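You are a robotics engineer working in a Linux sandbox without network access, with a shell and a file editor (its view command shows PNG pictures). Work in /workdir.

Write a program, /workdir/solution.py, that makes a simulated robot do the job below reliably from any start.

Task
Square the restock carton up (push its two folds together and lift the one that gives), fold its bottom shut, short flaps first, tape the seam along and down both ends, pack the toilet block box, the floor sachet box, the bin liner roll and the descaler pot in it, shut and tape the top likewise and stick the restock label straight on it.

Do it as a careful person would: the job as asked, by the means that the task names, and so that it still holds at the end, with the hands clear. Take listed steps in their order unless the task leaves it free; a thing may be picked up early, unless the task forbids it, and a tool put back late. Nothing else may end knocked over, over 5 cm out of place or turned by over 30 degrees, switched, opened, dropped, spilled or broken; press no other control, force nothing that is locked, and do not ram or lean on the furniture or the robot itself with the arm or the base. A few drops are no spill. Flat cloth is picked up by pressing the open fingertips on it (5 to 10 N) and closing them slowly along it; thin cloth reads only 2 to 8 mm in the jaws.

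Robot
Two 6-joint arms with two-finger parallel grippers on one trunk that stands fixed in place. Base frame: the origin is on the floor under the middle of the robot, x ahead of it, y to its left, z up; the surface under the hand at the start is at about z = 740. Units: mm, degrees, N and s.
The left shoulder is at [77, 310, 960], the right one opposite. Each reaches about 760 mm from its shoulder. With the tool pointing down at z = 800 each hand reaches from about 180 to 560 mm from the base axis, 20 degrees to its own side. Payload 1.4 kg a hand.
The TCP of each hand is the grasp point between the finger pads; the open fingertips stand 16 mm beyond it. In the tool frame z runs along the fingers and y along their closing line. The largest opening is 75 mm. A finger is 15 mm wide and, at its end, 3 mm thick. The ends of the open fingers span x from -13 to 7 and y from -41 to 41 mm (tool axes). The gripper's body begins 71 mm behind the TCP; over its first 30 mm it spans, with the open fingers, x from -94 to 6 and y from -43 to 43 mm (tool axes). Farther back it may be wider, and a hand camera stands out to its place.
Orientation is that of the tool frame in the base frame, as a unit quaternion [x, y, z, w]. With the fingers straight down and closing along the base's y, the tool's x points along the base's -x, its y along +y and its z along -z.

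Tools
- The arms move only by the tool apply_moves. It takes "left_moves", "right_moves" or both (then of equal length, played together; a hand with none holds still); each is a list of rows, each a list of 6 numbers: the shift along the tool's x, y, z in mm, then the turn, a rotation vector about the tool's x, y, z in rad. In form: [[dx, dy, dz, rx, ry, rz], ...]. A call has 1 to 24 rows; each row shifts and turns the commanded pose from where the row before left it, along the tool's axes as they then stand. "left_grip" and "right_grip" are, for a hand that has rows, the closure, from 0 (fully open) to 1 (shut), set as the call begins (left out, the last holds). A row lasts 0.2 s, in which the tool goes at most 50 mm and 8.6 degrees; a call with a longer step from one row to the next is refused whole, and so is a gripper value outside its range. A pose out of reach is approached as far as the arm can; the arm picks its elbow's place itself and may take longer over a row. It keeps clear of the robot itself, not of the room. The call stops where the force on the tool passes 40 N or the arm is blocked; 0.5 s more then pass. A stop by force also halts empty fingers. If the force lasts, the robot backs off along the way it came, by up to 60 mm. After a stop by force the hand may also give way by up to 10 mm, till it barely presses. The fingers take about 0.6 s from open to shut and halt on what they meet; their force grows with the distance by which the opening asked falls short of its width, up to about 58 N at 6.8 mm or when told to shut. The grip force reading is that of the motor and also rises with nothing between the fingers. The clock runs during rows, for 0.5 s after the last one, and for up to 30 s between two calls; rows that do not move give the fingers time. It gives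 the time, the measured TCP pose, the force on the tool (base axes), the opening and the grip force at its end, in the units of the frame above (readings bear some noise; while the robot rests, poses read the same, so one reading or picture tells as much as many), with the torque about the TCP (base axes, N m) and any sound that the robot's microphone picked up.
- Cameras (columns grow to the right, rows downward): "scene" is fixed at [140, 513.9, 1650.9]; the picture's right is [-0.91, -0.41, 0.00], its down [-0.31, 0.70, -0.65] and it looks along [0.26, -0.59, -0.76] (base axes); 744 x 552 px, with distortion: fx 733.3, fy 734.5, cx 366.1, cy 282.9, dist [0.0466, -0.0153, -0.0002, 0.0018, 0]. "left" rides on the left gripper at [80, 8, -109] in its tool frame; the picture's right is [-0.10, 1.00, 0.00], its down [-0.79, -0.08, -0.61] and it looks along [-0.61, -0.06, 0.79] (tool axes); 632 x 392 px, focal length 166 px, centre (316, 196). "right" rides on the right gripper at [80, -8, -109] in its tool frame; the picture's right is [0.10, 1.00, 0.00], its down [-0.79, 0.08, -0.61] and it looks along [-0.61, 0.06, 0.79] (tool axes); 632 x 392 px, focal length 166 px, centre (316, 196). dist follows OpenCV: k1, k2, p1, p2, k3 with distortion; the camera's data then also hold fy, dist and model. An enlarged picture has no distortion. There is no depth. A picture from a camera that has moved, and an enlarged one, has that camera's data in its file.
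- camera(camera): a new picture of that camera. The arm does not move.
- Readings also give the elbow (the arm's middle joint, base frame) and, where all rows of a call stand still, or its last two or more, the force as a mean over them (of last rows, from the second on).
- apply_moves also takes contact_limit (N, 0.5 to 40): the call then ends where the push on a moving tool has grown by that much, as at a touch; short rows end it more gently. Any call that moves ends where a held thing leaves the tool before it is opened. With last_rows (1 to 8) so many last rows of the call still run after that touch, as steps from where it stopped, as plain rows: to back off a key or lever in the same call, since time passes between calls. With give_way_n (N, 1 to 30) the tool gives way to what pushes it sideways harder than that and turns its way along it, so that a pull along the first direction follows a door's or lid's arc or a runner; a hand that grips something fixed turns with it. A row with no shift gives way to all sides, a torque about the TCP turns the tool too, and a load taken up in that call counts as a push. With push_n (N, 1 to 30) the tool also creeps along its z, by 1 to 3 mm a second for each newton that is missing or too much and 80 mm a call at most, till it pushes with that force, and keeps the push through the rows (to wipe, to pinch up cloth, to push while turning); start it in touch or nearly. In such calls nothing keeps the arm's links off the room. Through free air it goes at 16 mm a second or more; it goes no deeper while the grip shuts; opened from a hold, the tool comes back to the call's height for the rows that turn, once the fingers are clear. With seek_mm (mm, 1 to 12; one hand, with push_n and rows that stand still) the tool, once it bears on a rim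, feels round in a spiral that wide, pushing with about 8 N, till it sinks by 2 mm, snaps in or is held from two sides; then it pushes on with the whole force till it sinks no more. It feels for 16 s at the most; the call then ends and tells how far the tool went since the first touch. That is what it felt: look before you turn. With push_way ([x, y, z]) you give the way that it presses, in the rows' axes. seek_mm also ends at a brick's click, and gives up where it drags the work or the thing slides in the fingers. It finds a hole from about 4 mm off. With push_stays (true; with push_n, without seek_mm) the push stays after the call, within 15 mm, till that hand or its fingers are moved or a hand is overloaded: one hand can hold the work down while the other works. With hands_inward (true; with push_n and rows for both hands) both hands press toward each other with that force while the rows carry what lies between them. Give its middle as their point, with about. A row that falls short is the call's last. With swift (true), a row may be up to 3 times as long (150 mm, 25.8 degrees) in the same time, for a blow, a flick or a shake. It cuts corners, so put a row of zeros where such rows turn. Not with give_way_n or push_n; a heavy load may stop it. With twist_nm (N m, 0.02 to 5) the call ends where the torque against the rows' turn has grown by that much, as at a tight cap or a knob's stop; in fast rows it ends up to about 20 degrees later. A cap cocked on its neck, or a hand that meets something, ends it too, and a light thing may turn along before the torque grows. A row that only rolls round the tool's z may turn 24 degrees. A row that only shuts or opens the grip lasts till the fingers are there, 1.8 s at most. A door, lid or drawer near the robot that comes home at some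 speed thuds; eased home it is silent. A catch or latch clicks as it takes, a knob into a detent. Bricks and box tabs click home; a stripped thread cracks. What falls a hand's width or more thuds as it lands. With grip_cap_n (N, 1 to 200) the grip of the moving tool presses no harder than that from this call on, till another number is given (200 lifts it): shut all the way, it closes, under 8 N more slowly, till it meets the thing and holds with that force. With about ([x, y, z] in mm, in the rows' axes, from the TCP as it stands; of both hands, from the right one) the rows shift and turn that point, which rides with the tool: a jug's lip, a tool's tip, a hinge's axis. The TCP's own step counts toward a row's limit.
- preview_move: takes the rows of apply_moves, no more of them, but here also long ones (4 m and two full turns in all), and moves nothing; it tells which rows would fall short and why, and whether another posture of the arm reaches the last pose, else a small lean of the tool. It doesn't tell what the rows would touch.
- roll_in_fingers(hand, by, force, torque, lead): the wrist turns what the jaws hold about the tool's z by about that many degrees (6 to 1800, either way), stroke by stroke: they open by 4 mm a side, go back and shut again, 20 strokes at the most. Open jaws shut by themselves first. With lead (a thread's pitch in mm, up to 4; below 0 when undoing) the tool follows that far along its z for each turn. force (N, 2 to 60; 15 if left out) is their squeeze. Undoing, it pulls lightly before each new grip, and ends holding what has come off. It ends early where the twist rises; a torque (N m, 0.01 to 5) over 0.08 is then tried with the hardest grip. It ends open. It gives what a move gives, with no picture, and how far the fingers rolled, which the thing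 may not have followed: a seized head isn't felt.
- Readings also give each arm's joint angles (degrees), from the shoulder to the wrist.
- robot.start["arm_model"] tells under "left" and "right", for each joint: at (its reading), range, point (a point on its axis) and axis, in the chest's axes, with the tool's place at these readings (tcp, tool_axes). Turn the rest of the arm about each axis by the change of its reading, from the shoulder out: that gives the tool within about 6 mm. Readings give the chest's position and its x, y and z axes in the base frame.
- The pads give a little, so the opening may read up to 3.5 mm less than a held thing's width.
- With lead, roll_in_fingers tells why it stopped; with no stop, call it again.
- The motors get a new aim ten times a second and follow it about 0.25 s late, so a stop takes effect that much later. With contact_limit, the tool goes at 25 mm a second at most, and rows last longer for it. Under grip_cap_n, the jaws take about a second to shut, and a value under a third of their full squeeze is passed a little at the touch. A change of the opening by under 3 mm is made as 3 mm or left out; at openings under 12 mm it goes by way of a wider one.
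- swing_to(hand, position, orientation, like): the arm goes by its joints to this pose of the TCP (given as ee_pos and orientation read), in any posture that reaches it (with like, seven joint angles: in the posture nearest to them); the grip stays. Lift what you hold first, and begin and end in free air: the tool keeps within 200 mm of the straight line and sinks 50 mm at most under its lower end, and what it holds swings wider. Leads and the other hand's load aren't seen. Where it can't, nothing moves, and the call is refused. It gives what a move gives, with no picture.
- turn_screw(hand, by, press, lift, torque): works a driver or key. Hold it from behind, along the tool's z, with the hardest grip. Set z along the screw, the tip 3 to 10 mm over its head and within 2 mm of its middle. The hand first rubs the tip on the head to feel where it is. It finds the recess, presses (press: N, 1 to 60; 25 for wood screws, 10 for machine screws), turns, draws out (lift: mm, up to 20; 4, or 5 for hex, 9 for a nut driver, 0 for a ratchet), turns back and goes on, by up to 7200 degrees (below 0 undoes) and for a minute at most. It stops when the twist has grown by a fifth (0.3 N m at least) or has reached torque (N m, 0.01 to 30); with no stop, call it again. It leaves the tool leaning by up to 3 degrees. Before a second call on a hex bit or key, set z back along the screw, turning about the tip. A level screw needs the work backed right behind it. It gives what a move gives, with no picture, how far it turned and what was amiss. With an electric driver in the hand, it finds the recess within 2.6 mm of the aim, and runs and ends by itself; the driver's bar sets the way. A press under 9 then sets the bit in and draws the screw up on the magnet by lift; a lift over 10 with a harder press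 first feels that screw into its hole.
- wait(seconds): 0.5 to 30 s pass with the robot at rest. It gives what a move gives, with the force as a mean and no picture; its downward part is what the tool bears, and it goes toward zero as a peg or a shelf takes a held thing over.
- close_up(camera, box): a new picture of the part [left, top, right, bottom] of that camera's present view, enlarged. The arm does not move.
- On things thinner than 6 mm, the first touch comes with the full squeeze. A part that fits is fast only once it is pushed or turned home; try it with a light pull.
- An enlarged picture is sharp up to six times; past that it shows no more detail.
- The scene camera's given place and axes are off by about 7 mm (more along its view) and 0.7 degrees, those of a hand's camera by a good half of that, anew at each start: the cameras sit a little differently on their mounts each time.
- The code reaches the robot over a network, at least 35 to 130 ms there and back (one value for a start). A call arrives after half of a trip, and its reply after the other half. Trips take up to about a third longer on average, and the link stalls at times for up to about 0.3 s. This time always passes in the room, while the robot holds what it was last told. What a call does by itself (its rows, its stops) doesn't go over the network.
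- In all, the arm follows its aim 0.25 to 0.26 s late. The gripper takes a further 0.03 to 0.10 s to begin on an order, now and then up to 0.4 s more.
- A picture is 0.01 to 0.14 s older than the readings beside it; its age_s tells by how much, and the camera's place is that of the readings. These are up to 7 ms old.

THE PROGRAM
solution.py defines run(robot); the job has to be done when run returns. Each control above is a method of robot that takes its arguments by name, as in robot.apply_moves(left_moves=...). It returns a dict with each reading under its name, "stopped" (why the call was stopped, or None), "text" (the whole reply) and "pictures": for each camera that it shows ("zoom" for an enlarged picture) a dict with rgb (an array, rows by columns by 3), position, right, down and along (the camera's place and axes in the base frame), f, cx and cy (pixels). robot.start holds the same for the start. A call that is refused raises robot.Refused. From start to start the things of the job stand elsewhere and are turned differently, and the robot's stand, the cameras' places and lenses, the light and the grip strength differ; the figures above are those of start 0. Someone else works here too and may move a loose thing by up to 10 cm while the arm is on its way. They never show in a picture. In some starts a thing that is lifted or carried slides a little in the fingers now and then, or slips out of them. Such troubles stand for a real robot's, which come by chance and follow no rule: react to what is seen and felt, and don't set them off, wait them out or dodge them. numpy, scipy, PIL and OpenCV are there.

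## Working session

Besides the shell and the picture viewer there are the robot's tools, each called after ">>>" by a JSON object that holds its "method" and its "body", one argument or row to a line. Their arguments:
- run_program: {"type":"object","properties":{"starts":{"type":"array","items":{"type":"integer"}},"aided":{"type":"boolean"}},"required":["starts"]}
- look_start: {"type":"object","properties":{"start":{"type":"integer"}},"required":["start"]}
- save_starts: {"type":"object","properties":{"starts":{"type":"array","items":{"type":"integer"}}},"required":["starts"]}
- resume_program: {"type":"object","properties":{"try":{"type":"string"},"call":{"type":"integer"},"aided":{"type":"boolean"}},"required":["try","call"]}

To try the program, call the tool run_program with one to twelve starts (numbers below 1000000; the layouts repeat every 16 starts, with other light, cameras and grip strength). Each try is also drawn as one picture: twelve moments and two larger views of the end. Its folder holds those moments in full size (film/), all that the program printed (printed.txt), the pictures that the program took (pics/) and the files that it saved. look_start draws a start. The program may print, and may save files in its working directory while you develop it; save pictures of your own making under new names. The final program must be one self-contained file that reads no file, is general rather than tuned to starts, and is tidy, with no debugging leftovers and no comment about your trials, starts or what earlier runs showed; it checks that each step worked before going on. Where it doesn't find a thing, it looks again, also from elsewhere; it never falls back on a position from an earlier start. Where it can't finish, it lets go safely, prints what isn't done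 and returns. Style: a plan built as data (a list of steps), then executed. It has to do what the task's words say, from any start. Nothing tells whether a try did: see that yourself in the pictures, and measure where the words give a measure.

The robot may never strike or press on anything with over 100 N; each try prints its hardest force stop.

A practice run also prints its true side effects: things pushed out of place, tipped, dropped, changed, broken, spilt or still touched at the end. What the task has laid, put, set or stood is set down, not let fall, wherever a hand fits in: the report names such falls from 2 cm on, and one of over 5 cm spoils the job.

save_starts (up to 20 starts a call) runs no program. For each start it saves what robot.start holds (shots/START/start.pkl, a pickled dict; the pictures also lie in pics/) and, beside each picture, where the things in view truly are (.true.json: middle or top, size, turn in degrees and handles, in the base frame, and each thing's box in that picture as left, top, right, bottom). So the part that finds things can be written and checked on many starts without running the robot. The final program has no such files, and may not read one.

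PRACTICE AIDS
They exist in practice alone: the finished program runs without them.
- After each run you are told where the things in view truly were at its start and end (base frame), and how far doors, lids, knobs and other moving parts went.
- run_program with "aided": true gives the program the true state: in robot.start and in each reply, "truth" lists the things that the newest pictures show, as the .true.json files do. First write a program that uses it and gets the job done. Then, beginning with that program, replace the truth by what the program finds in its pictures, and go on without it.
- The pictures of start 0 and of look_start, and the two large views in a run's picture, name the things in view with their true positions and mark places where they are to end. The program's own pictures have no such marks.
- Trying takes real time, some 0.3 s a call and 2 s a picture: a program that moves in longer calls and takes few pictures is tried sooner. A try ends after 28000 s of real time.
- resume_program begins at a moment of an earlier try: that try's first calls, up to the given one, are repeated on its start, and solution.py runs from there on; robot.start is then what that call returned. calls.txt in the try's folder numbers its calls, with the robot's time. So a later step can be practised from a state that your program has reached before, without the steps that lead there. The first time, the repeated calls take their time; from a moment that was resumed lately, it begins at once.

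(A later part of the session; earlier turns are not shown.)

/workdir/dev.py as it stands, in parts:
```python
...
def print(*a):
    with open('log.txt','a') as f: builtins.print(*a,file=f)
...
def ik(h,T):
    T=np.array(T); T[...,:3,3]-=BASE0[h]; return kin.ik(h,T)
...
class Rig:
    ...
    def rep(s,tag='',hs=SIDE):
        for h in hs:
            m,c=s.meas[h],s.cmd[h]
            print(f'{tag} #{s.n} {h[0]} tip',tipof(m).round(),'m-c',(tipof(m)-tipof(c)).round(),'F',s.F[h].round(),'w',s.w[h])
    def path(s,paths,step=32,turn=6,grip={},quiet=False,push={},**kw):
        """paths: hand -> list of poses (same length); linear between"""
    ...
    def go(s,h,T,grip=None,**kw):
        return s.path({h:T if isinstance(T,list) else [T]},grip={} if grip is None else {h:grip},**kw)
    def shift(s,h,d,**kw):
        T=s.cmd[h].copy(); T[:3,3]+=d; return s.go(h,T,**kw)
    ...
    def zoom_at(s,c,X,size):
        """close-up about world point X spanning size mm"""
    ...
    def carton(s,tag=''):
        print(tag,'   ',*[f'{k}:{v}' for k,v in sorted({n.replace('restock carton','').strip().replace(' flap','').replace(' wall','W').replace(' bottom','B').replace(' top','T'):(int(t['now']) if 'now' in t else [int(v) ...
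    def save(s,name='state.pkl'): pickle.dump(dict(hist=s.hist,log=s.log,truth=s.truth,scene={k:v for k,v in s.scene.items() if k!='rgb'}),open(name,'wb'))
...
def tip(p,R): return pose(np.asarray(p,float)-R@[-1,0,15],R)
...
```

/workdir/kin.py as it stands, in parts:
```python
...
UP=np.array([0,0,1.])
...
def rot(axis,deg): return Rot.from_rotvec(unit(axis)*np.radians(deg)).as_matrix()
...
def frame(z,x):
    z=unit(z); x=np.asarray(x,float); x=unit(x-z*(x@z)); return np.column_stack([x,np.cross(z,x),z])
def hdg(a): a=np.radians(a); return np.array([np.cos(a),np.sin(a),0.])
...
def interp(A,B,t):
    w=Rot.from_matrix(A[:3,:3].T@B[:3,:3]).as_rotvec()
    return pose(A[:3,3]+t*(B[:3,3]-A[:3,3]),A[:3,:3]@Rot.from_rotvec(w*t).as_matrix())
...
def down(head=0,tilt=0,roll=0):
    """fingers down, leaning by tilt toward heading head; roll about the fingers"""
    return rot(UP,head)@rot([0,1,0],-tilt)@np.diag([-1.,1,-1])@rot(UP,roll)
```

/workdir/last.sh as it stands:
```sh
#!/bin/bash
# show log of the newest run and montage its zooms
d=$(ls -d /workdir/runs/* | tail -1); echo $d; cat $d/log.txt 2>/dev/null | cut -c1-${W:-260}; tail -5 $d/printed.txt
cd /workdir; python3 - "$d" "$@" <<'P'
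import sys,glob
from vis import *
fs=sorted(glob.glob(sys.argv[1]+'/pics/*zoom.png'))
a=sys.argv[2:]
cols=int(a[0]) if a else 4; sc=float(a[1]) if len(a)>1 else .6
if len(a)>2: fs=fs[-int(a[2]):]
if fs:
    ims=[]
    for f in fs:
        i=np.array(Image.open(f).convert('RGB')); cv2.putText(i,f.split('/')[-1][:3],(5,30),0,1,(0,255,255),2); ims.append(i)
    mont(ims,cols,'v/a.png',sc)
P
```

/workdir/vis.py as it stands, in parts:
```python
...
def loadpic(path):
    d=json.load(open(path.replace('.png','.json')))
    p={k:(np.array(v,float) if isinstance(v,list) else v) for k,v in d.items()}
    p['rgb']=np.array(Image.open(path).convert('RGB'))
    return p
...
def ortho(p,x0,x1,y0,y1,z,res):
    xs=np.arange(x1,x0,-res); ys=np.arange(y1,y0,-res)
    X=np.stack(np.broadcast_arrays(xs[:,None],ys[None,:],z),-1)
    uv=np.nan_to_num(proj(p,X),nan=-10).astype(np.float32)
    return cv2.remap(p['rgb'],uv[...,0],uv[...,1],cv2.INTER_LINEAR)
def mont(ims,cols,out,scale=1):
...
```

View /workdir/v/a.png

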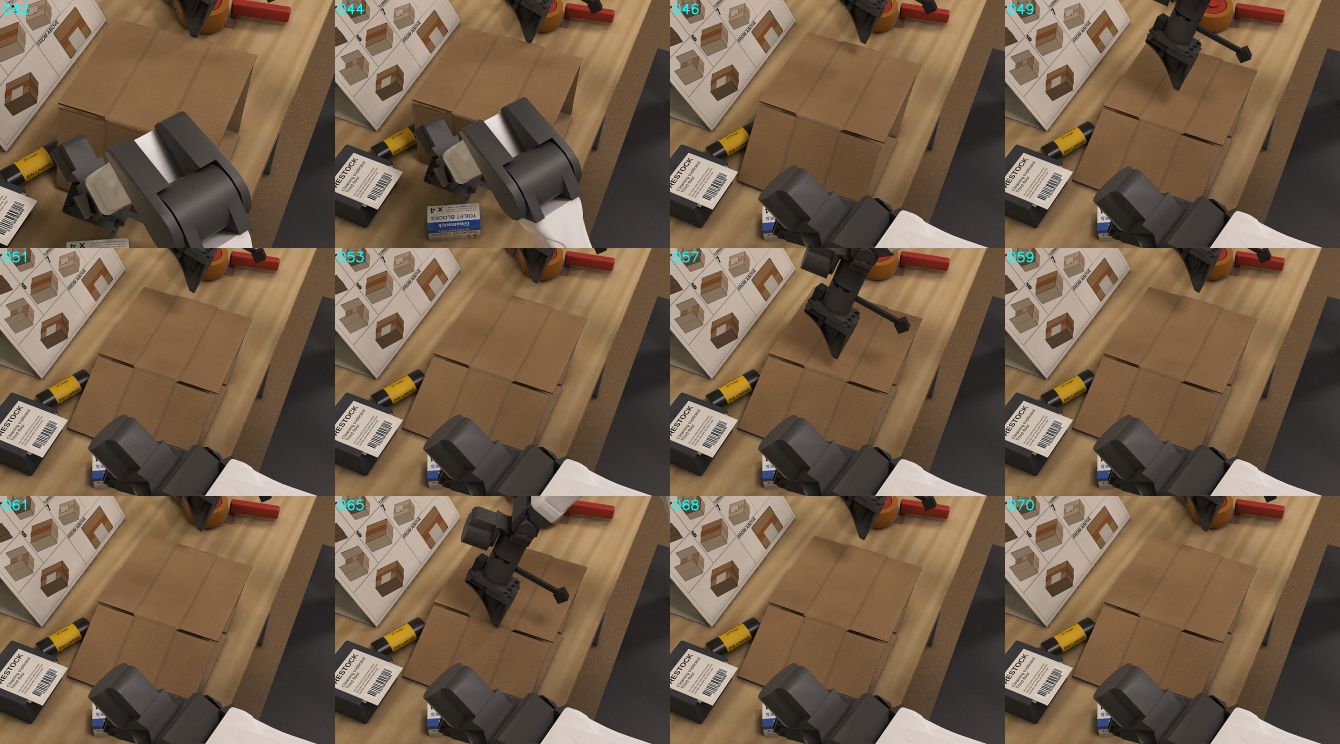

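```bash
cd /workdir; python3 -c "
import pickle
d=pickle.load(open('runs/013_start0/state.pkl','rb'))
for k,t in d['truth'].items():
    if 'carton' in k: print({a:b for a,b in t.items() if a not in('box','moves')})
"; python3 - <<'E'
import sys; sys.path.insert(0,'/workdir')
from vis import *
import json,glob
for s in range(16):
    T={}
    for f in glob.glob(f'/workdir/shots/{s}/pics/*.true.json'):
        for t in json.load(open(f)): T[t['name']]=t
    print(s,*[f"{n.split()[-2][:3]+n.split()[-1][:3]}:{int(T[n]['centre'][0])},{int(T[n]['centre'][1])},{int(T[n]['yaw'])}" for n in ['restock carton','red tape gun','restock label','toilet block box','floor sachet box','bin liner roll','descaler pot'] if n in T])
E
```

```text
{'name': 'restock carton', 'centre': [423.0, -142.0, 742.0], 'size': [240.0, 101.0, 4.0], 'yaw': -89.0, 'tilt': 0, 'foot_top_z': [740.0, 744.0]}
{'name': 'restock carton inside', 'top': [378.0, -143.0, 829.0], 'size': [228.0, 158.0], 'yaw': -89.0}
{'name': 'restock carton left wall', 'centre': [423.0, -89.0, 797.0], 'axis': [-1.0, -0.01, 0.0], 'pivot': [423.0, -157.0, 848.0], 'now': 37.7, 'shut_open': [90.0, 0.0]}
{'name': 'restock carton right wall', 'centre': [425.0, -331.0, 794.0], 'axis': [-1.0, -0.01, 0.0], 'pivot': [424.0, -262.0, 743.0], 'now': 37.7, 'shut_open': [90.0, 0.0]}
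{'name': 'restock carton left bottom flap', 'centre': [333.0, -89.0, 797.0], 'handles': [[298.0, -111.0, 814.0]], 'axis': [0.01, -0.79, 0.61], 'pivot': [376.0, -89.0, 797.0], 'now': 0.0, 'shut_open': [90.0, 0.0]}
{'name': 'restock carton left top flap', 'centre': [512.0, -88.0, 797.0], 'handles': [[547.0, -88.0, 797.0]], 'axis': [-0.01, 0.79, -0.61], 'pivot': [469.0, -88.0, 797.0], 'now': 0.5, 'shut_open': [90.0, 0.0]}
{'name': 'restock carton right bottom flap', 'centre': [337.0, -251.0, 825.0], 'handles': [[302.0, -260.0, 799.0]], 'axis': [0.01, -0.3, -0.95], 'pivot': [380.0, -250.0, 825.0], 'now': 0.0, 'shut_open': [90.0, 0.0]}
{'name': 'restock carton back wall', 'centre': [424.0, -277.0, 850.0], 'axis': [-1.0, -0.01, 0.0], 'pivot': [425.0, -397.0, 848.0], 'now': 142.3, 'shut_open': [90.0, 0.0]}
{'name': 'restock carton right top flap', 'centre': [516.0, -248.0, 826.0], 'handles': [[551.0, -247.0, 826.0]], 'axis': [-0.01, 0.3, 0.95], 'pivot': [473.0, -248.0, 825.0], 'now': -0.0, 'shut_open': [90.0, 0.0]}
{'name': 'restock carton back bottom flap', 'centre': [330.0, -278.0, 850.0], 'handles': [[296.0, -317.0, 850.0]], 'axis': [0.01, -1.0, 0.0], 'pivot': [374.0, -277.0, 850.0], 'now': 0.0, 'shut_open': [90.0, 0.0]}
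{'name': 'restock carton back top flap', 'centre': [518.0, -276.0, 850.0], 'handles': [[553.0, -276.0, 850.0]], 'axis': [-0.01, 1.0, 0.0], 'pivot': [475.0, -276.0, 850.0], 'now': 0.0, 'shut_open': [90.0, 0.0]}
{'name': 'restock carton front bottom flap', 'centre': [329.0, -143.0, 742.0], 'handles': [[294.0, -105.0, 742.0]], 'axis': [-0.01, 1.0, 0.0], 'pivot': [372.0, -143.0, 742.0], 'now': 0.1, 'shut_open': [90.0, 0.0]}
{'name': 'restock carton front top flap', 'centre': [517.0, -142.0, 742.0], 'handles': [[552.0, -141.0, 742.0]], 'axis': [0.01, -1.0, 0.0], 'pivot': [474.0, -142.0, 742.0], 'now': 0.1, 'shut_open': [90.0, 0.0]}Traceback (most recent call last):
  File "<stdin>", line 7, in <module>
TypeError: string indices must be integers, not 'str'
```

```bash
cd /workdir && ls v | head -50; ls runs/00[2-8]*/pics | head -5; for r in runs/00[2-8]*; do echo $r $(ls $r/pics/*.png | wc -l); done
```

```text
006_start0.png
006_start16.png
a.png
b.png
m0.png
m1.png
vox0.npy
vox1.npy
runs/002_start0/pics:
000_left.json
000_left.png
000_right.json
000_right.png
runs/002_start0 13
runs/003_start0 4
runs/004_start0 17
runs/005_start0 13
runs/006_start0 112
runs/006_start16 112
runs/007_start0 11
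runs/008_start0 39
```

```bash
cd /workdir && cat > lay.py <<'E'
import json,glob
def truth(s):
    T={}
    for f in glob.glob(f'/workdir/shots/{s}/pics/*.true.json'):
        d=json.load(open(f))
        for t in (d if isinstance(d,list) else d['things']): T[t['name']]=t
    return T
if __name__=='__main__':
  for s in range(16):
    T=truth(s)
    print(s,*[f"{n.split()[-2][:3]+n.split()[-1][:3]}:{int(T[n]['centre'][0])},{int(T[n]['centre'][1])},{int(T[n]['yaw'])}" for n in ['restock carton','red tape gun','restock label','toilet block box','floor sachet box','bin liner roll','descaler pot'] if n in T])
E
python3 lay.py; python3 - <<'E'
import sys; sys.path.insert(0,'/workdir')
from vis import *
ims=[]
for s in range(16):
    p=loadpic(f'/workdir/shots/{s}/pics/000_scene.png')
    i=ortho(p,50,950,-900,600,740,3.2).copy()
    for (x,y) in ((60,300),(60,-300)): cv2.circle(i,(int((600-y)/3.2),int((950-x)/3.2)),5,(0,255,255),-1)
    cv2.putText(i,str(s),(5,25),0,.9,(0,255,255),2); ims.append(i)
mont(ims,4,'/workdir/v/b.png')
E
```

```text
0 rescar:420,-135,-90 tapgun:449,-571,10 reslab:595,115,-90 blobox:415,100,28 sacbox:458,237,58 linrol:613,-26,-118 despot:323,236,-176
1 rescar:494,-76,-60 reslab:748,93,-67 blobox:417,139,-17 sacbox:554,183,84 linrol:458,308,-130 despot:576,290,150
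2 rescar:373,-120,-97 reslab:579,194,-105 blobox:296,132,-75 sacbox:403,83,-142 linrol:275,302,-86 despot:372,310,21
3 rescar:445,-81,-95 reslab:610,218,-121 blobox:295,161,71 sacbox:407,116,-104 linrol:286,319,-54 despot:471,304,151
4 rescar:528,-138,-91 reslab:665,113,-91 blobox:523,133,-23 sacbox:325,-61,50 linrol:613,249,-164 despot:394,131,-111
5 rescar:327,-169,-147 reslab:727,-107,-164 blobox:483,9,-18 sacbox:623,205,-138 linrol:642,-16,-151 despot:421,92,120
6 rescar:501,-135,-79 reslab:726,149,-87 blobox:502,60,-27 sacbox:576,195,142 linrol:429,190,-56 despot:636,92,126
7 rescar:470,-35,-90 reslab:645,215,-90 blobox:365,351,-37 sacbox:362,162,135 linrol:390,265,1 despot:559,176,116
8 rescar:486,-176,-97 reslab:725,60,-61 blobox:419,19,143 sacbox:599,65,126 linrol:377,199,-83 despot:454,117,-105
9 rescar:520,-235,-90 reslab:695,15,-90 blobox:388,-42,-91 sacbox:515,-21,132 linrol:508,161,-145 despot:609,25,66
10 rescar:452,-285,-73 reslab:647,-44,-64 blobox:355,-53,-99 sacbox:501,1,21 linrol:421,129,30 despot:617,158,140
11 reslab:749,39,-60 blobox:410,25,-13 sacbox:549,75,25 linrol:408,142,35 despot:518,255,-44
12 reslab:645,15,-90 blobox:375,-35,-2 sacbox:507,-65,15 linrol:332,86,68 despot:549,46,6
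13 reslab:645,115,-90 blobox:413,52,-89 sacbox:512,168,-58 linrol:341,87,-95 despot:394,235,109
14 rescar:373,-67,-66 reslab:583,125,-106 blobox:300,134,-165 sacbox:419,158,-141 linrol:518,317,11 despot:269,247,-105
15 rescar:503,-111,-97 reslab:634,104,-73 blobox:321,54,-54 sacbox:338,255,-12 linrol:325,160,-13 despot:446,122,-168
```

View /workdir/v/b.png

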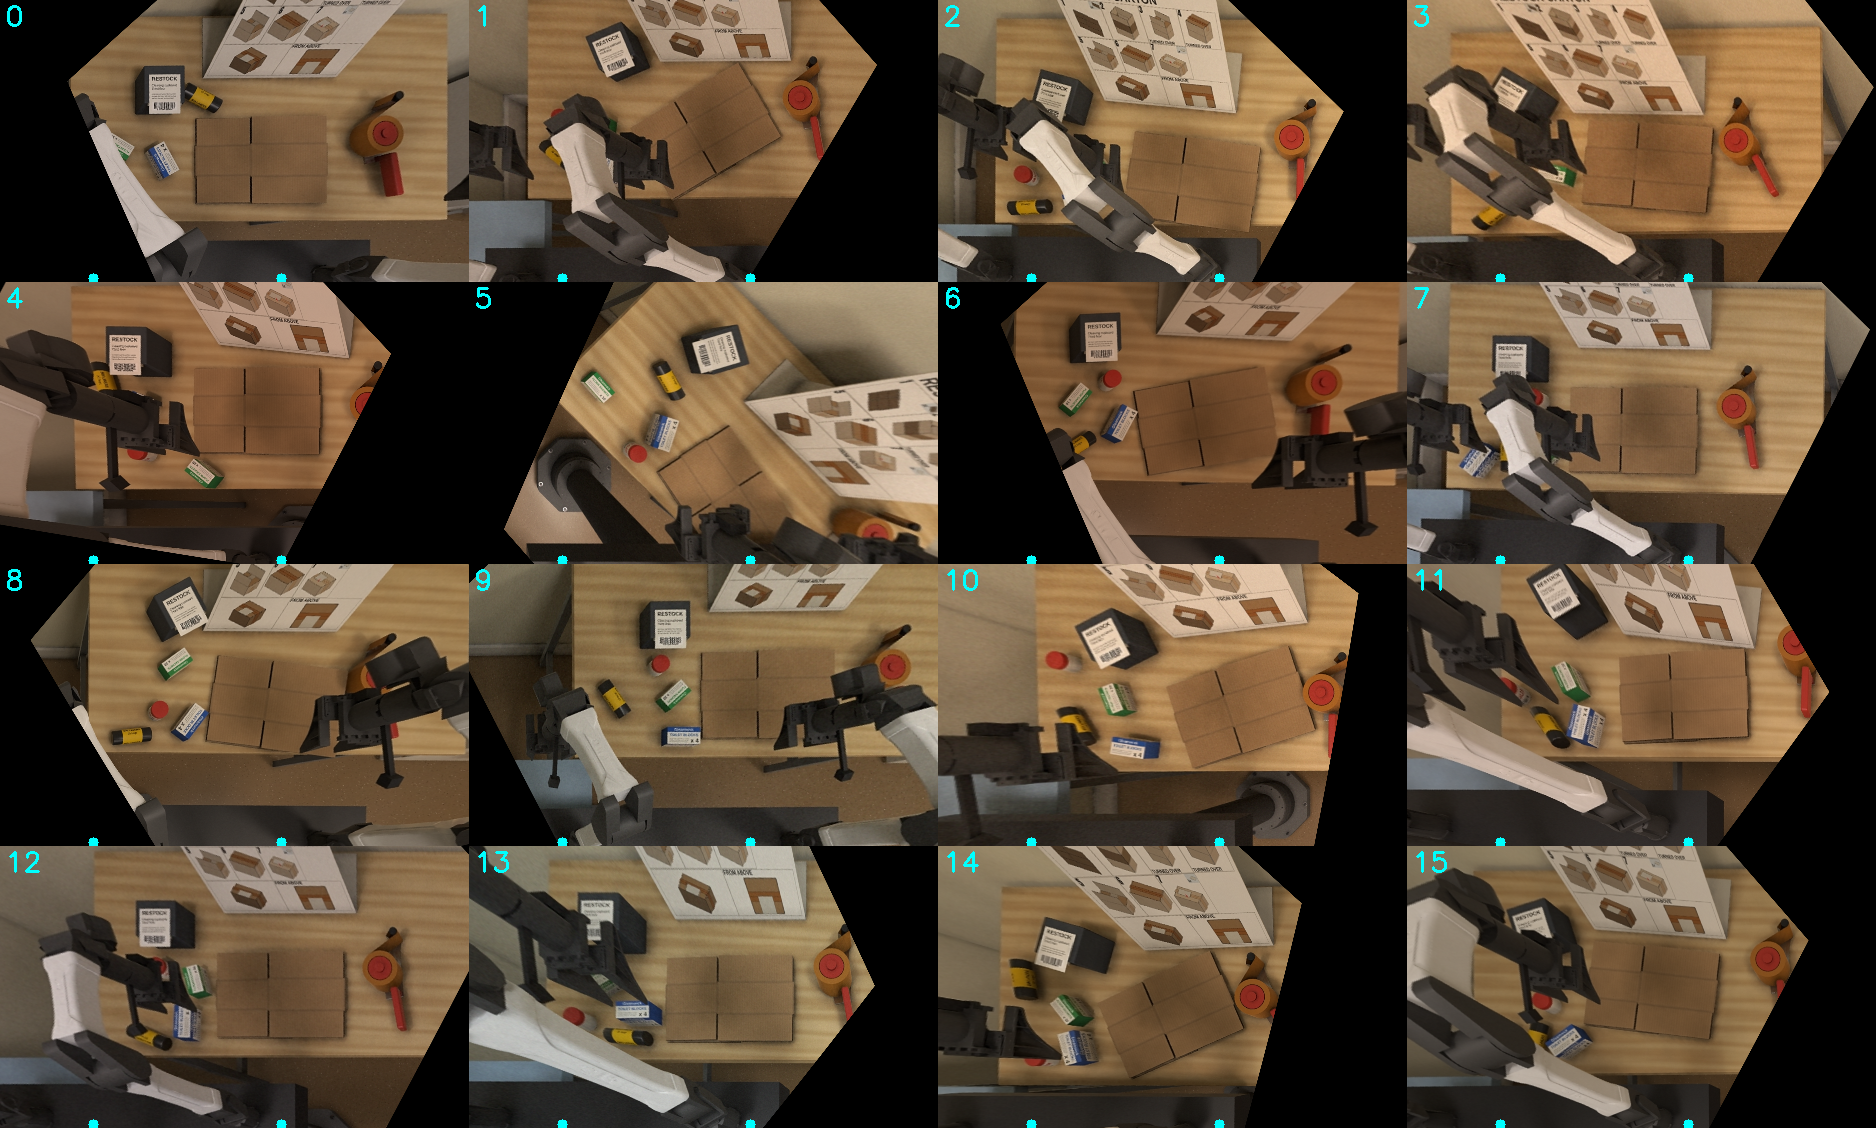

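```bash
cd /workdir && python3 - <<'E'
s=open('dev.py').read()
s=s.replace("""(int(t['now']) if""","""(round(t['now']) if""").replace(""",s.truth.get('restock carton back wall',{}).get('centre'))""",")")
open('dev.py','w').write(s)
E
cat > solution.py <<'E'
import sys; sys.path.insert(0,'/workdir')
from dev import *
def run(robot):
    g=Rig(robot,('/workdir/runs/013_start0',40)); C=np.array([400,-140,820.]); Z=np.zeros(3)
    RL=frame([0.25,-.45,-.8],[-1,0,0]); RR=frame([0.25,.35,-.85],[-1,0,0])
    B=-252
    def P(a,r=170): return np.array([423,B-r*np.cos(np.radians(a))+12,744+r*np.sin(np.radians(a))-2])
    def see(t,hs=['right']): g.rep(t,hs); g.zoom_at('scene',C,600); g.carton()
    g.go('right',[tip([420,-410,900],RR),tip([423,-410,848],RR)],grip=.47,step=15)
    g.go('right',[tip(P(36),RR)],step=6,push={'right':np.array([0,2,-1.])}); see('V')
    g.go('right',[tip(P(a),RR) for a in np.arange(40,91,5)],push={'right':np.array([0,2,-3.])}); see('90')
    g.go('right',[tip(P(90),RR)],push={'right':np.array([0,1,-12.])}); see('press')
    g.go('left',[tip([420,15,760],RL),tip([400,40,880],RL)],push={'left':Z}); see('left away')
    H=np.array([423-46.5,-14,0.])
    def F(a,r=60,z=800,off=8):
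        d=hdg(180+a); n=hdg(90+a)
        return H+r*d+off*n+[0,0,z]
    def RH(head): return rot(UP,head)@frame([np.cos(.3),0,-np.sin(.3)],[0,0,1.]*1)
    R1=down(-50,65,0)
    R2=down(-20,70,0)
    g.go('left',[tip([330,60,860],R1),tip(F(-10,z=830),R1)])
    see('ready',['left'])
    for top in (45,90,120):
        g.go('left',[tip(F(a,z=830),R1 if a<60 else R2) for a in np.arange(0,top+1,15)],step=20); see(f'fold {top}',['left'])
        g.go('left',[tip(F(a,z=830),R1 if a<60 else R2) for a in np.arange(top,-11,-15)],step=20); see(f'back',['left'])
E
```

```text
(no output)
```

>>> {"method": "resume_program", "body": {
  "try": "013_start0",
  "call": 40,
  "aided": true
}}

```text
start 0: the program ran to its end; ended at 88 s after 23 calls; force stops 0; side effects: restock carton right is still touched; restock carton back is still touched; picture: runs/015_start0/film.png
truly, at the start (base frame, mm): restock carton middle [420.0, -135.0, 742.0], turned -90.0 degrees; toilet block box middle [415.0, 100.0, 760.0], turned 28.0 degrees; restock carton inside top [375.0, -135.0, 828.0], turned -90.0 degrees; floor sachet box middle [458.0, 237.0, 758.0], turned 58.0 degrees; bin liner roll middle [613.0, -26.0, 758.0], turned -118.0 degrees; descaler pot middle [323.0, 236.0, 760.0], turned -176.0 degrees; restock label middle [595.0, 115.0, 815.0], turned -90.0 degrees; restock carton back bottom flap middle [326.0, -305.0, 752.0], turned to 0.0 degrees (shut 90.0, open 0.0); red tape gun middle [449.0, -571.0, 769.0], turned 10.0 degrees; restock carton back wall middle [420.0, -305.0, 752.0], turned to 178.0 degrees (shut 90.0, open 0.0); restock carton back top flap middle [514.0, -305.0, 752.0], turned to 0.0 degrees (shut 90.0, open 0.0); restock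 carton front bottom flap middle [326.0, -135.0, 742.0], turned to 0.0 degrees (shut 90.0, open 0.0)
truly, at the end (base frame, mm): restock carton middle [447.0, -136.0, 744.0], turned -81.0 degrees; toilet block box middle [415.0, 100.0, 760.0], turned 28.0 degrees; floor sachet box middle [458.0, 237.0, 758.0], turned 58.0 degrees; bin liner roll middle [633.0, -30.0, 758.0], turned -100.0 degrees; descaler pot middle [323.0, 236.0, 760.0], turned -176.0 degrees; restock label middle [595.0, 115.0, 815.0], turned -90.0 degrees; restock carton left bottom flap middle [337.0, -37.0, 827.0], turned to 1.4 degrees (shut 90.0, open 0.0); restock carton right wall middle [464.0, -263.0, 830.0], turned to 86.0 degrees (shut 90.0, open 0.0); restock carton back wall middle [442.0, -149.0, 917.0], turned to 94.0 degrees (shut 90.0, open 0.0); restock carton right bottom flap middle [375.0, -277.0, 827.0], turned to 0.0 degrees (shut 90.0, open 0.0); restock carton left wall middle [425.0, -22.0, 830.0], turned to 86.0 degrees (shut 90.0, open 0.0); restock carton back bottom flap middle [350.0, -164.0, 912.0], turned to 1.3 degrees (shut 90.0, open 0.0); restock carton right top flap middle [553.0, -248.0, 833.0], turned to -0.0 degrees (shut 90.0, open 0.0); restock carton back top flap middle [535.0, -134.0, 920.0], turned to 0.0 degrees (shut 90.0, open 0.0); restock carton front bottom flap middle [354.0, -151.0, 742.0], turned to 2.1 degrees (shut 90.0, open 0.0); restock carton left top flap middle [514.0, -8.0, 834.0], turned to 0.5 degrees (shut 90.0, open 0.0)
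truly, parts that move: restock carton back bottom flap turns from 90 (shut) to 0 (open) degrees: 0 at the start, 0 to 3.2 on the way, 1.3 at the end; restock carton back wall turns from 90 (shut) to 0 (open) degrees: 178 at the start, 70.8 to 178 on the way, 94 at the end; restock carton back top flap turns from 90 (shut) to 0 (open) degrees: 0 at the start, 0 to 0 on the way, 0 at the end; restock carton front bottom flap turns from 90 (shut) to 0 (open) degrees: 0 at the start, 0 to 2.1 on the way, 2.1 at the end; restock carton left wall turns from 90 (shut) to 0 (open) degrees: 73.6 at the start, 36 to 109.2 on the way, 86 at the end; restock carton right wall turns from 90 (shut) to 0 (open) degrees: 73.6 at the start, 36 to 109.2 on the way, 86 at the end; restock carton left bottom flap turns from 90 (shut) to 0 (open) degrees: 0 at the start, 0 to 7.7 on the way, 1.4 at the end; restock carton left top flap turns from 90 (shut) to 0 (open) degrees: 0 at the start, 0 to 0.5 on the way, 0.5 at the end
```

```bash
cd /workdir && ./last.sh 4 .55
```

```text
/workdir/runs/015_start0
V #42 r tip [ 421. -381.  842.] m-c [-2. -3.  0.] F [-2. -3.  2.] w 40.3
     :[423, -143, 742, -89, 0] backB:0 backT:0 backW:144 frontB:0 leftB:0 leftT:0 leftW:36 rightB:0 rightT:0 rightW:36
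90 #44 r tip [ 420. -237.  911.] m-c [-3.  3. -1.] F [ 4. -2.  3.] w 40.2
     :[424, -145, 743, -89, 1] backB:0 backT:0 backW:84 frontB:0 leftB:0 leftT:0 leftW:96 rightB:0 rightT:0 rightW:96
press #46 r tip [ 419. -237.  909.] m-c [-4.  3. -3.] F [-1. -1.  8.] w 40.3
     :[424, -145, 743, -89, 1] backB:0 backT:0 backW:84 frontB:0 leftB:0 leftT:0 leftW:96 rightB:0 rightT:0 rightW:96
left away #48 r tip [ 419. -238.  909.] m-c [-4.  2. -3.] F [ 2. -0.  8.] w 40.3
     :[424, -145, 742, -89, 0] backB:0 backT:0 backW:85 frontB:0 leftB:0 leftT:0 leftW:95 rightB:0 rightT:0 rightW:95
ready #50 l tip [319.   5. 828.] m-c [-0.  1. -2.] F [-2.  4.  4.] w 0.0
     :[424, -145, 742, -89, 0] backB:0 backT:0 backW:85 frontB:0 leftB:0 leftT:0 leftW:95 rightB:0 rightT:0 rightW:95
fold 45 #52 l tip [327. -28. 813.] m-c [ -1.  23. -17.] F [-6. 14.  7.] w 0.0
     :[424, -145, 742, -89, 0] backB:2 backT:0 backW:90 frontB:0 leftB:7 leftT:0 leftW:90 rightB:0 rightT:0 rightW:90
back #54 l tip [316.  -6. 829.] m-c [-1.  0. -1.] F [ 1. -2. -2.] w 0.0
     :[424, -145, 742, -89, 0] backB:2 backT:0 backW:87 frontB:0 leftB:1 leftT:0 leftW:93 rightB:0 rightT:0 rightW:93
fold 90 #56 l tip [367. -39. 815.] m-c [ -2.  35. -15.] F [-7. 13.  3.] w 0.0
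     :[441, -146, 742, -88, 0] backB:3 backT:0 backW:100 frontB:0 leftB:8 leftT:0 leftW:80 rightB:0 rightT:0 rightW:80
back #58 l tip [316.  -5. 829.] m-c [-1.  1. -1.] F [ 1. -2. -4.] w 0.0
     :[434, -144, 742, -85, 0] backB:2 backT:0 backW:91 frontB:0 leftB:1 leftT:0 leftW:89 rightB:0 rightT:0 rightW:89
fold 120 #60 l tip [397. -37. 811.] m-c [ -3.  33. -19.] F [-7.  9.  2.] w 0.0
     :[471, -145, 742, -92, 0] backB:3 backT:0 backW:102 frontB:0 leftB:7 leftT:0 leftW:78 rightB:0 rightT:0 rightW:78
back #62 l tip [315.  -5. 829.] m-c [-1.  1. -1.] F [ 1. -3. -3.] w 0.0
     :[447, -136, 744, -81, 2] backB:1 backT:0 backW:94 frontB:2 leftB:1 leftT:0 leftW:86 rightB:0 rightT:0 rightW:86
```

View /workdir/v/a.png

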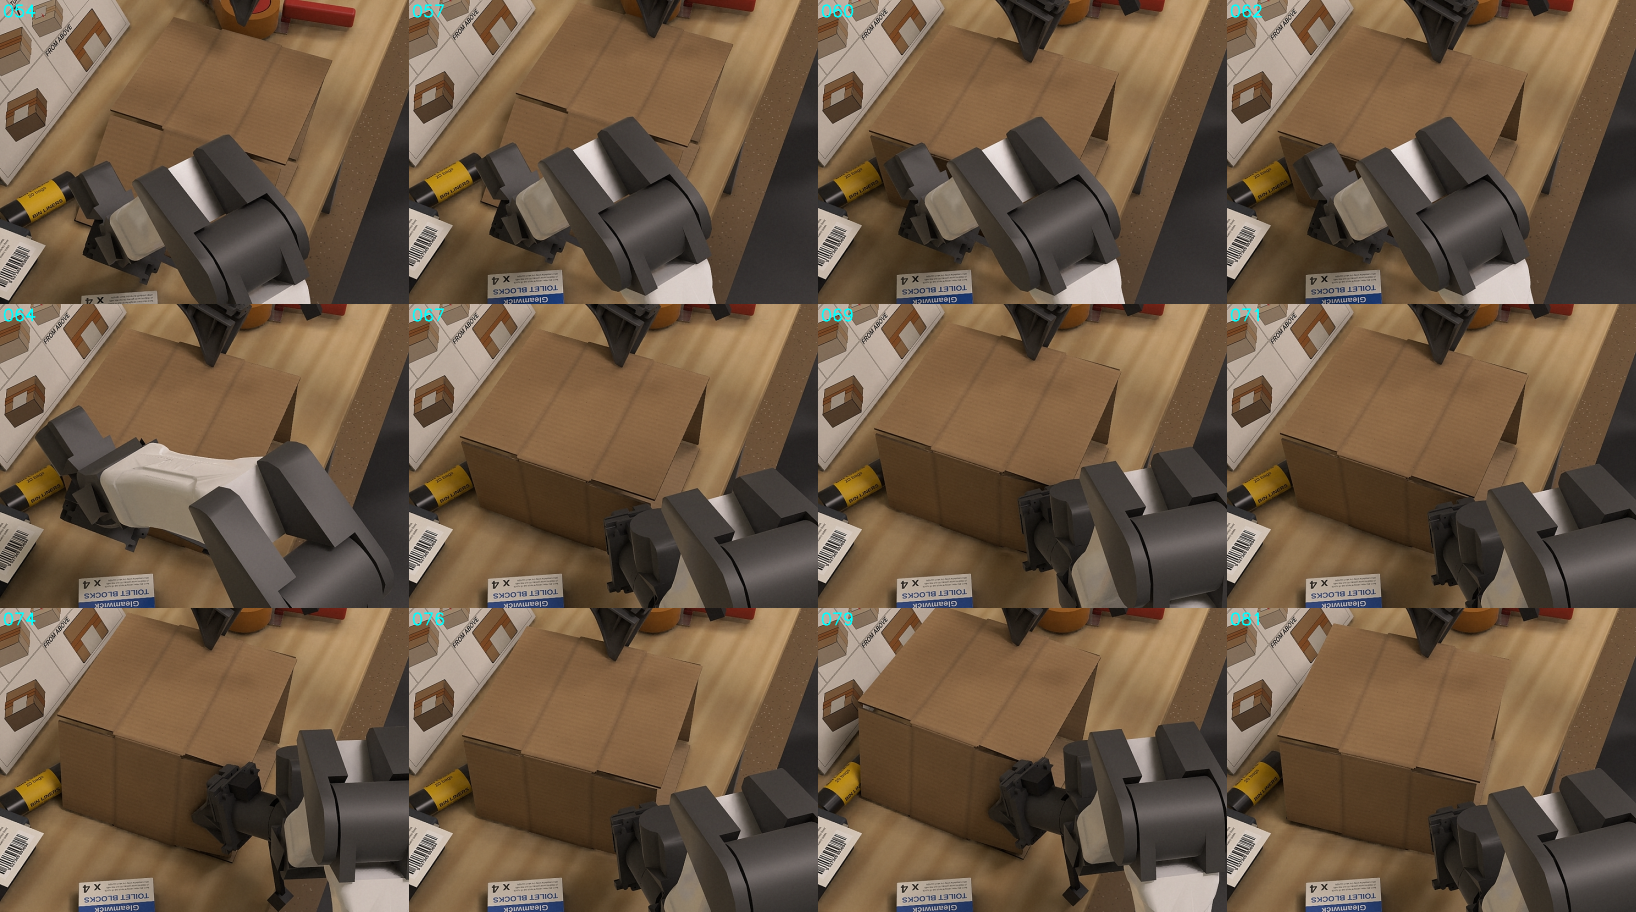

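```bash
cd /workdir
cat > solution.py <<'E'
import sys; sys.path.insert(0,'/workdir')
from dev import *
def run(robot):
    g=Rig(robot,('/workdir/runs/015_start0',49)); C=np.array([400,-140,820.]); Z=np.zeros(3)
    def see(t,hs=['right']): g.rep(t,hs); g.zoom_at('scene',C,600); g.carton()
    g.shift('right',[0,-14,0])
    H=np.array([424-46.5,-24,0.])
    def F(a,r=60,z=835,off=7):
        return H+r*hdg(180+a)+off*hdg(90+a)+[0,0,z]
    def RH(a): return down(np.interp(a,[0,60,120,160],[-40,-25,-5,15]),78,np.interp(a,[0,90],[-85,-85]))
    print(ik('left',tip(F(0),RH(0))),RH(0),ik('left',tip(F(150),RH(150))))
    g.go('left',[tip([330,70,900],down(-50,55,-40)),tip(F(-25),RH(0))])
    see('ready',['left'])
    for top in (45,90,120,150):
        g.go('left',[tip(F(a),RH(a)) for a in np.arange(0,top+1,15)],step=20); see(f'fold {top}',['left'])
        g.go('left',[tip(F(a),RH(a)) for a in np.arange(top,-16,-15)],step=20); see(f'back',['left'])
    g.shift('right',[0,-10,30],push={'right':Z}); see('released')
E
```

```text
(no output)
```

>>> {"method": "resume_program", "body": {
  "try": "015_start0",
  "call": 49,
  "aided": true
}}

```text
start 0: the program crashed; ended at 69 s after 2 calls; force stops 0; side effects: restock carton back is still touched; picture: runs/016_start0/film.png
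truly, at the start (base frame, mm): restock carton middle [420.0, -135.0, 742.0], turned -90.0 degrees; toilet block box middle [415.0, 100.0, 760.0], turned 28.0 degrees; restock carton inside top [375.0, -135.0, 828.0], turned -90.0 degrees; floor sachet box middle [458.0, 237.0, 758.0], turned 58.0 degrees; bin liner roll middle [613.0, -26.0, 758.0], turned -118.0 degrees; descaler pot middle [323.0, 236.0, 760.0], turned -176.0 degrees; restock label middle [595.0, 115.0, 815.0], turned -90.0 degrees; restock carton back bottom flap middle [326.0, -305.0, 752.0], turned to 0.0 degrees (shut 90.0, open 0.0); red tape gun middle [449.0, -571.0, 769.0], turned 10.0 degrees; restock carton back wall middle [420.0, -305.0, 752.0], turned to 178.0 degrees (shut 90.0, open 0.0); restock carton back top flap middle [514.0, -305.0, 752.0], turned to 0.0 degrees (shut 90.0, open 0.0); restock carton front bottom flap middle [326.0, -135.0, 742.0], turned to 0.0 degrees (shut 90.0, open 0.0)
truly, at the end (base frame, mm): restock carton middle [424.0, -145.0, 742.0], turned -89.0 degrees; toilet block box middle [415.0, 100.0, 760.0], turned 28.0 degrees; restock carton inside top [379.0, -146.0, 828.0], turned -89.0 degrees; floor sachet box middle [458.0, 237.0, 758.0], turned 58.0 degrees; bin liner roll middle [613.0, -26.0, 758.0], turned -118.0 degrees; descaler pot middle [323.0, 236.0, 760.0], turned -176.0 degrees; restock label middle [595.0, 115.0, 815.0], turned -90.0 degrees; restock carton left wall middle [421.0, -20.0, 829.0], turned to 92.1 degrees (shut 90.0, open 0.0); restock carton right wall middle [426.0, -263.0, 829.0], turned to 92.1 degrees (shut 90.0, open 0.0); restock carton left bottom flap middle [331.0, -22.0, 829.0], turned to 0.0 degrees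 (shut 90.0, open 0.0); restock carton back wall middle [424.0, -138.0, 915.0], turned to 87.9 degrees (shut 90.0, open 0.0); restock carton right bottom flap middle [337.0, -265.0, 828.0], turned to 0.0 degrees (shut 90.0, open 0.0); restock carton back bottom flap middle [330.0, -140.0, 915.0], turned to 0.0 degrees (shut 90.0, open 0.0); restock carton right top flap middle [516.0, -261.0, 828.0], turned to -0.0 degrees (shut 90.0, open 0.0); restock carton left top flap middle [511.0, -18.0, 829.0], turned to 0.5 degrees (shut 90.0, open 0.0); restock carton back top flap middle [518.0, -136.0, 915.0], turned to 0.0 degrees (shut 90.0, open 0.0)
truly, parts that move: restock carton back bottom flap turns from 90 (shut) to 0 (open) degrees: 0 at the start, 0 to 0 on the way, 0 at the end; restock carton back wall turns from 90 (shut) to 0 (open) degrees: 178 at the start, 84.2 to 178 on the way, 87.9 at the end; restock carton back top flap turns from 90 (shut) to 0 (open) degrees: 0 at the start, 0 to 0 on the way, 0 at the end; restock carton front bottom flap turns from 90 (shut) to 0 (open) degrees: 0 at the start, 0 to 0.1 on the way, 0.1 at the end; restock carton left wall turns from 90 (shut) to 0 (open) degrees: 36.2 at the start, 36 to 95.8 on the way, 92.1 at the end; restock carton left bottom flap turns from 90 (shut) to 0 (open) degrees: 0 at the start, 0 to 0 on the way, 0 at the end; restock carton left top flap turns from 90 (shut) to 0 (open) degrees: 0.5 at the start, 0.5 to 0.5 on the way, 0.5 at the end; restock carton right wall turns from 90 (shut) to 0 (open) degrees: 36.2 at the start, 36 to 95.8 on the way, 92.1 at the end
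Traceback (most recent call last):
  File "solution.py", line 12, in run
    g.go('left',[tip([330,70,900],down(-50,55,-40)),tip(F(-25),RH(0))])
    ~~~~^^^^^^^^^^^^^^^^^^^^^^^^^^^^^^^^^^^^^^^^^^^^^^^^^^^^^^^^^^^^^^^
  File "/workdir/dev.py", line 81, in go
    return s.path({h:T if isinstance(T,list) else [T]},grip={} if grip is None else {h:grip},**kw)
           ~~~~~~^^^^^^^^^^^^^^^^^^^^^^^^^^^^^^^^^^^^^^^^^^^^^^^^^^^^^^^^^^^^^^^^^^^^^^^^^^^^^^^^^
  File "/workdir/dev.py", line 71, in path
    r=s.take(s.r.apply_moves(**a))
             ~~~~~~~~~~~~~~~^^^^^
Refused: row 13 steps farther than a row can; nothing moved
```

```bash
cd /workdir && ./last.sh 4 .55
```

```text
/workdir/runs/016_start0
(array([  50.5,   50. ,  161. , -108.8,  100.3,   87.2]), np.float64(-20.802786135415232)) [[-0.7 -0.1  0.7]
 [-0.8  0.2 -0.6]
 [-0.1 -1.  -0.2]] (array([ 63.4,  46.8, 119.4, -39.6, 159.6, 119.8]), np.float64(-1.8305978035358095))
UNREACH left 14 15 -27.575458896076697 [  45.    51.6  162.9 -115.1   96.3   90.7]
    return self._answer()
           ~~~~~~~~~~~~^^
Refused: row 13 steps farther than a row can; nothing moved
```

View /workdir/v/a.png

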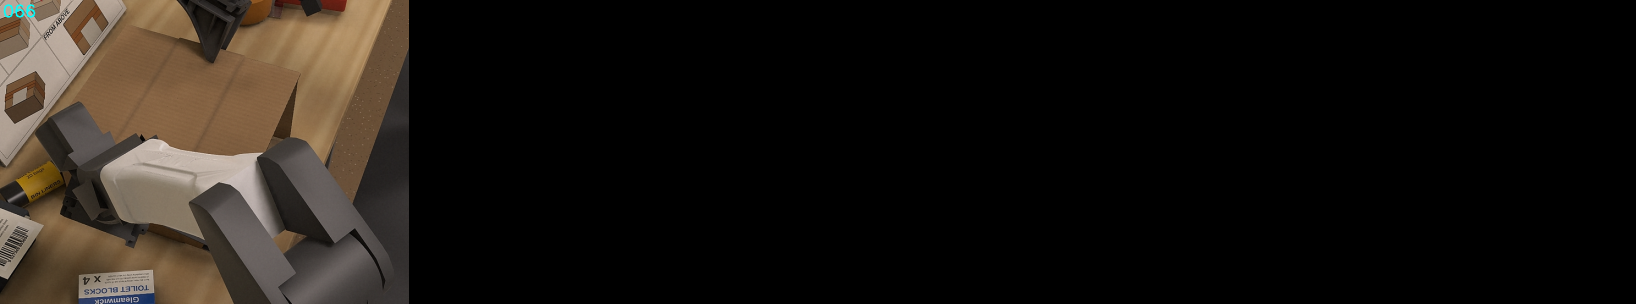

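```bash
cd /workdir
cat > solution.py <<'E'
import sys; sys.path.insert(0,'/workdir')
from dev import *
def run(robot):
    g=Rig(robot,('/workdir/runs/015_start0',49)); C=np.array([400,-100,820.]); Z=np.zeros(3)
    RR=frame([0.25,.35,-.85],[-1,0,0])
    def see(t,hs=['right']): g.rep(t,hs); g.zoom_at('scene',C,700); g.carton()
    g.go('left',[tip([350,200,950],down(-20,20))])
    B=-264
    def P(a,r=170): return np.array([423,B-r*np.cos(np.radians(a))+10,744+r*np.sin(np.radians(a))-2])
    for top in (125,145,158):
        g.go('right',[tip(P(a),RR) for a in np.arange(100,top+1,3)],push={'right':np.array([0,0,-4.])}); see(f'over {top}')
        g.go('right',[tip(P(a),RR) for a in np.arange(top,89,-5)]); see(f'back')
        g.go('right',[tip(P(80)+[0,-5,25],RR)],push={'right':Z}); see(f'free')
        w=g.truth['restock carton left wall']['now']; B=g.truth['restock carton']['centre'][1]-120
        if w<88:
            g.go('right',[tip(P(w)+[0,-25,35],RR),tip(P(w)+[0,-10,5],RR),tip(P(w),RR)],step=15)
            g.go('right',[tip(P(a),RR) for a in np.arange(w,100,3)],push={'right':np.array([0,0,-8.])}); see('again')
E
```

```text
(no output)
```

>>> {"method": "resume_program", "body": {
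  "try": "015_start0",
  "call": 49,
  "aided": true
}}

```text
start 0: the program ran to its end; ended at 118 s after 30 calls; force stops 0; side effects: none; picture: runs/017_start0/film.png
truly, at the start (base frame, mm): restock carton middle [420.0, -135.0, 742.0], turned -90.0 degrees; toilet block box middle [415.0, 100.0, 760.0], turned 28.0 degrees; restock carton inside top [375.0, -135.0, 828.0], turned -90.0 degrees; floor sachet box middle [458.0, 237.0, 758.0], turned 58.0 degrees; bin liner roll middle [613.0, -26.0, 758.0], turned -118.0 degrees; descaler pot middle [323.0, 236.0, 760.0], turned -176.0 degrees; restock label middle [595.0, 115.0, 815.0], turned -90.0 degrees; restock carton back bottom flap middle [326.0, -305.0, 752.0], turned to 0.0 degrees (shut 90.0, open 0.0); red tape gun middle [449.0, -571.0, 769.0], turned 10.0 degrees; restock carton back wall middle [420.0, -305.0, 752.0], turned to 178.0 degrees (shut 90.0, open 0.0); restock carton back top flap middle [514.0, -305.0, 752.0], turned to 0.0 degrees (shut 90.0, open 0.0); restock carton front bottom flap middle [326.0, -135.0, 742.0], turned to 0.0 degrees (shut 90.0, open 0.0)
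truly, at the end (base frame, mm): restock carton middle [425.0, 116.0, 742.0], turned -91.0 degrees; toilet block box middle [420.0, 269.0, 760.0], turned -2.0 degrees; restock carton inside top [381.0, 116.0, 828.0], turned -91.0 degrees; floor sachet box middle [462.0, 343.0, 758.0], turned 58.0 degrees; bin liner roll middle [613.0, -26.0, 758.0], turned -118.0 degrees; descaler pot middle [324.0, 269.0, 761.0], turned -173.0 degrees; restock label middle [595.0, 115.0, 823.0], turned -90.0 degrees; restock carton back wall middle [424.0, -42.0, 810.0], turned to 157.8 degrees (shut 90.0, open 0.0); restock carton back bottom flap middle [330.0, -41.0, 810.0], turned to -0.1 degrees (shut 90.0, open 0.0); restock carton right wall middle [424.0, -84.0, 774.0], turned to 22.2 degrees (shut 90.0, open 0.0); restock carton back top flap middle [518.0, -42.0, 811.0], turned to -0.9 degrees (shut 90.0, open 0.0); restock carton right bottom flap middle [334.0, -83.0, 775.0], turned to 1.1 degrees (shut 90.0, open 0.0); restock carton right top flap middle [513.0, -84.0, 774.0], turned to -0.0 degrees (shut 90.0, open 0.0); restock carton left bottom flap middle [336.0, 159.0, 778.0], turned to -0.8 degrees (shut 90.0, open 0.0); restock carton left wall middle [426.0, 158.0, 778.0], turned to 22.2 degrees (shut 90.0, open 0.0); restock carton front bottom flap middle [331.0, 117.0, 743.0], turned to 1.2 degrees (shut 90.0, open 0.0)
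truly, parts that move: restock carton back bottom flap turns from 90 (shut) to 0 (open) degrees: 0 at the start, -0.1 to 0 on the way, -0.1 at the end; restock carton back wall turns from 90 (shut) to 0 (open) degrees: 178 at the start, 53.3 to 178 on the way, 157.8 at the end; restock carton back top flap turns from 90 (shut) to 0 (open) degrees: 0 at the start, -4.9 to 0 on the way, -0.9 at the end; restock carton front bottom flap turns from 90 (shut) to 0 (open) degrees: 0 at the start, 0 to 2 on the way, 1.2 at the end; restock carton left wall turns from 90 (shut) to 0 (open) degrees: 95.2 at the start, 19.9 to 126.7 on the way, 22.2 at the end; restock carton right wall turns from 90 (shut) to 0 (open) degrees: 95.2 at the start, 22.2 to 126.7 on the way, 22.2 at the end; restock carton left bottom flap turns from 90 (shut) to 0 (open) degrees: 0 at the start, -0.8 to 0.1 on the way, -0.8 at the end; restock carton right bottom flap turns from 90 (shut) to 0 (open) degrees: 0 at the start, 0 to 1.1 on the way, 1.1 at the end
```

```bash
cd /workdir && ./last.sh 4 .45
```

```text
/workdir/runs/017_start0
over 125 #51 r tip [ 417. -159.  877.] m-c [-6. -0. -6.] F [1. 0. 4.] w 40.2
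     :[424, -145, 742, -89, 0] backB:0 backT:0 backW:53 frontB:0 frontT:0 leftB:0 leftW:127 rightB:0 rightT:0 rightW:127
back #53 r tip [ 419. -254.  911.] m-c [-4.  0. -1.] F [-3.  1.  2.] w 40.2
     :[424, -145, 742, -89, 0] backB:0 backT:0 backW:87 frontB:0 frontT:0 leftB:0 leftW:93 rightB:0 rightT:0 rightW:93
free #55 r tip [ 421. -289.  933.] m-c [-2. -1. -1.] F [-6.  2. -2.] w 40.0
     :[424, -145, 742, -89, 0] backB:0 backT:0 backW:116 frontB:0 frontT:0 leftB:0 leftW:64 rightB:0 rightT:0 rightW:64
again #58 r tip [ 417. -246.  896.] m-c [ -6. -20. -14.] F [ 4. -3.  4.] w 40.2
     :[426, -57, 742, -91, 0] backB:0 backT:0 backW:122 frontB:0 frontT:0 leftB:0 leftW:58 rightB:0 rightT:0 rightW:58
over 145 #60 r tip [ 414. -134.  825.] m-c [ -9. -18. -14.] F [ 2. -3.  3.] w 40.2
     :[430, 118, 742, -92, 0] backB:0 backT:0 backW:154 frontB:0 leftB:0 leftW:26 rightB:0 rightT:0 rightW:26
back #62 r tip [ 415. -260.  900.] m-c [ -8.  -5. -12.] F [-7.  2. -2.] w 40.0
     :[430, 118, 742, -92, 0] backB:0 backW:153 frontB:0 leftB:0 leftT:0 leftW:27 rightB:0 rightT:0 rightW:27
free #64 r tip [ 421. -291.  932.] m-c [-2. -1. -3.] F [-8.  2. -3.] w 40.0
     :[430, 118, 742, -92, 0] backB:0 backW:153 frontB:0 leftB:0 leftT:0 leftW:27 rightB:0 rightT:0 rightW:27
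again #68 r tip [405.  15. 871.] m-c [-18. -21. -38.] F [-8. -5. -2.] w 40.0
     :[430, 118, 742, -92, 0] backB:0 backT:0 backW:152 frontB:0 leftB:0 leftW:28 rightB:0 rightT:0 rightW:28
over 158 #70 r tip [417. 154. 801.] m-c [ -6. -11.  -7.] F [-5. -6.  3.] w 40.0
     :[432, 122, 743, -92, 2] backB:0 backT:-5 backW:160 frontB:2 frontT:0 leftB:-1 leftT:0 leftW:20
back #72 r tip [414.   6. 893.] m-c [ -9. -11. -19.] F [8. 6. 2.] w 40.0
     :[425, 116, 742, -90, 0] backB:0 backT:-1 backW:157 frontB:1 leftB:-1 leftW:23 rightB:1 rightT:0 rightW:23
free #74 r tip [422. -28. 935.] m-c [-1. -1.  0.] F [6. 3. 1.] w 40.0
     :[425, 116, 742, -90, 0] backB:0 backT:-1 backW:157 frontB:1 leftB:-1 leftW:23 rightB:1 rightT:0 rightW:23
again #78 r tip [404.   8. 873.] m-c [-19. -21. -38.] F [-9. -6. -2.] w 40.0
     :[425, 116, 742, -91, 0] backB:0 backT:-1 backW:158 frontB:1 leftB:-1 leftW:22 rightB:1 rightT:0 rightW:22
```

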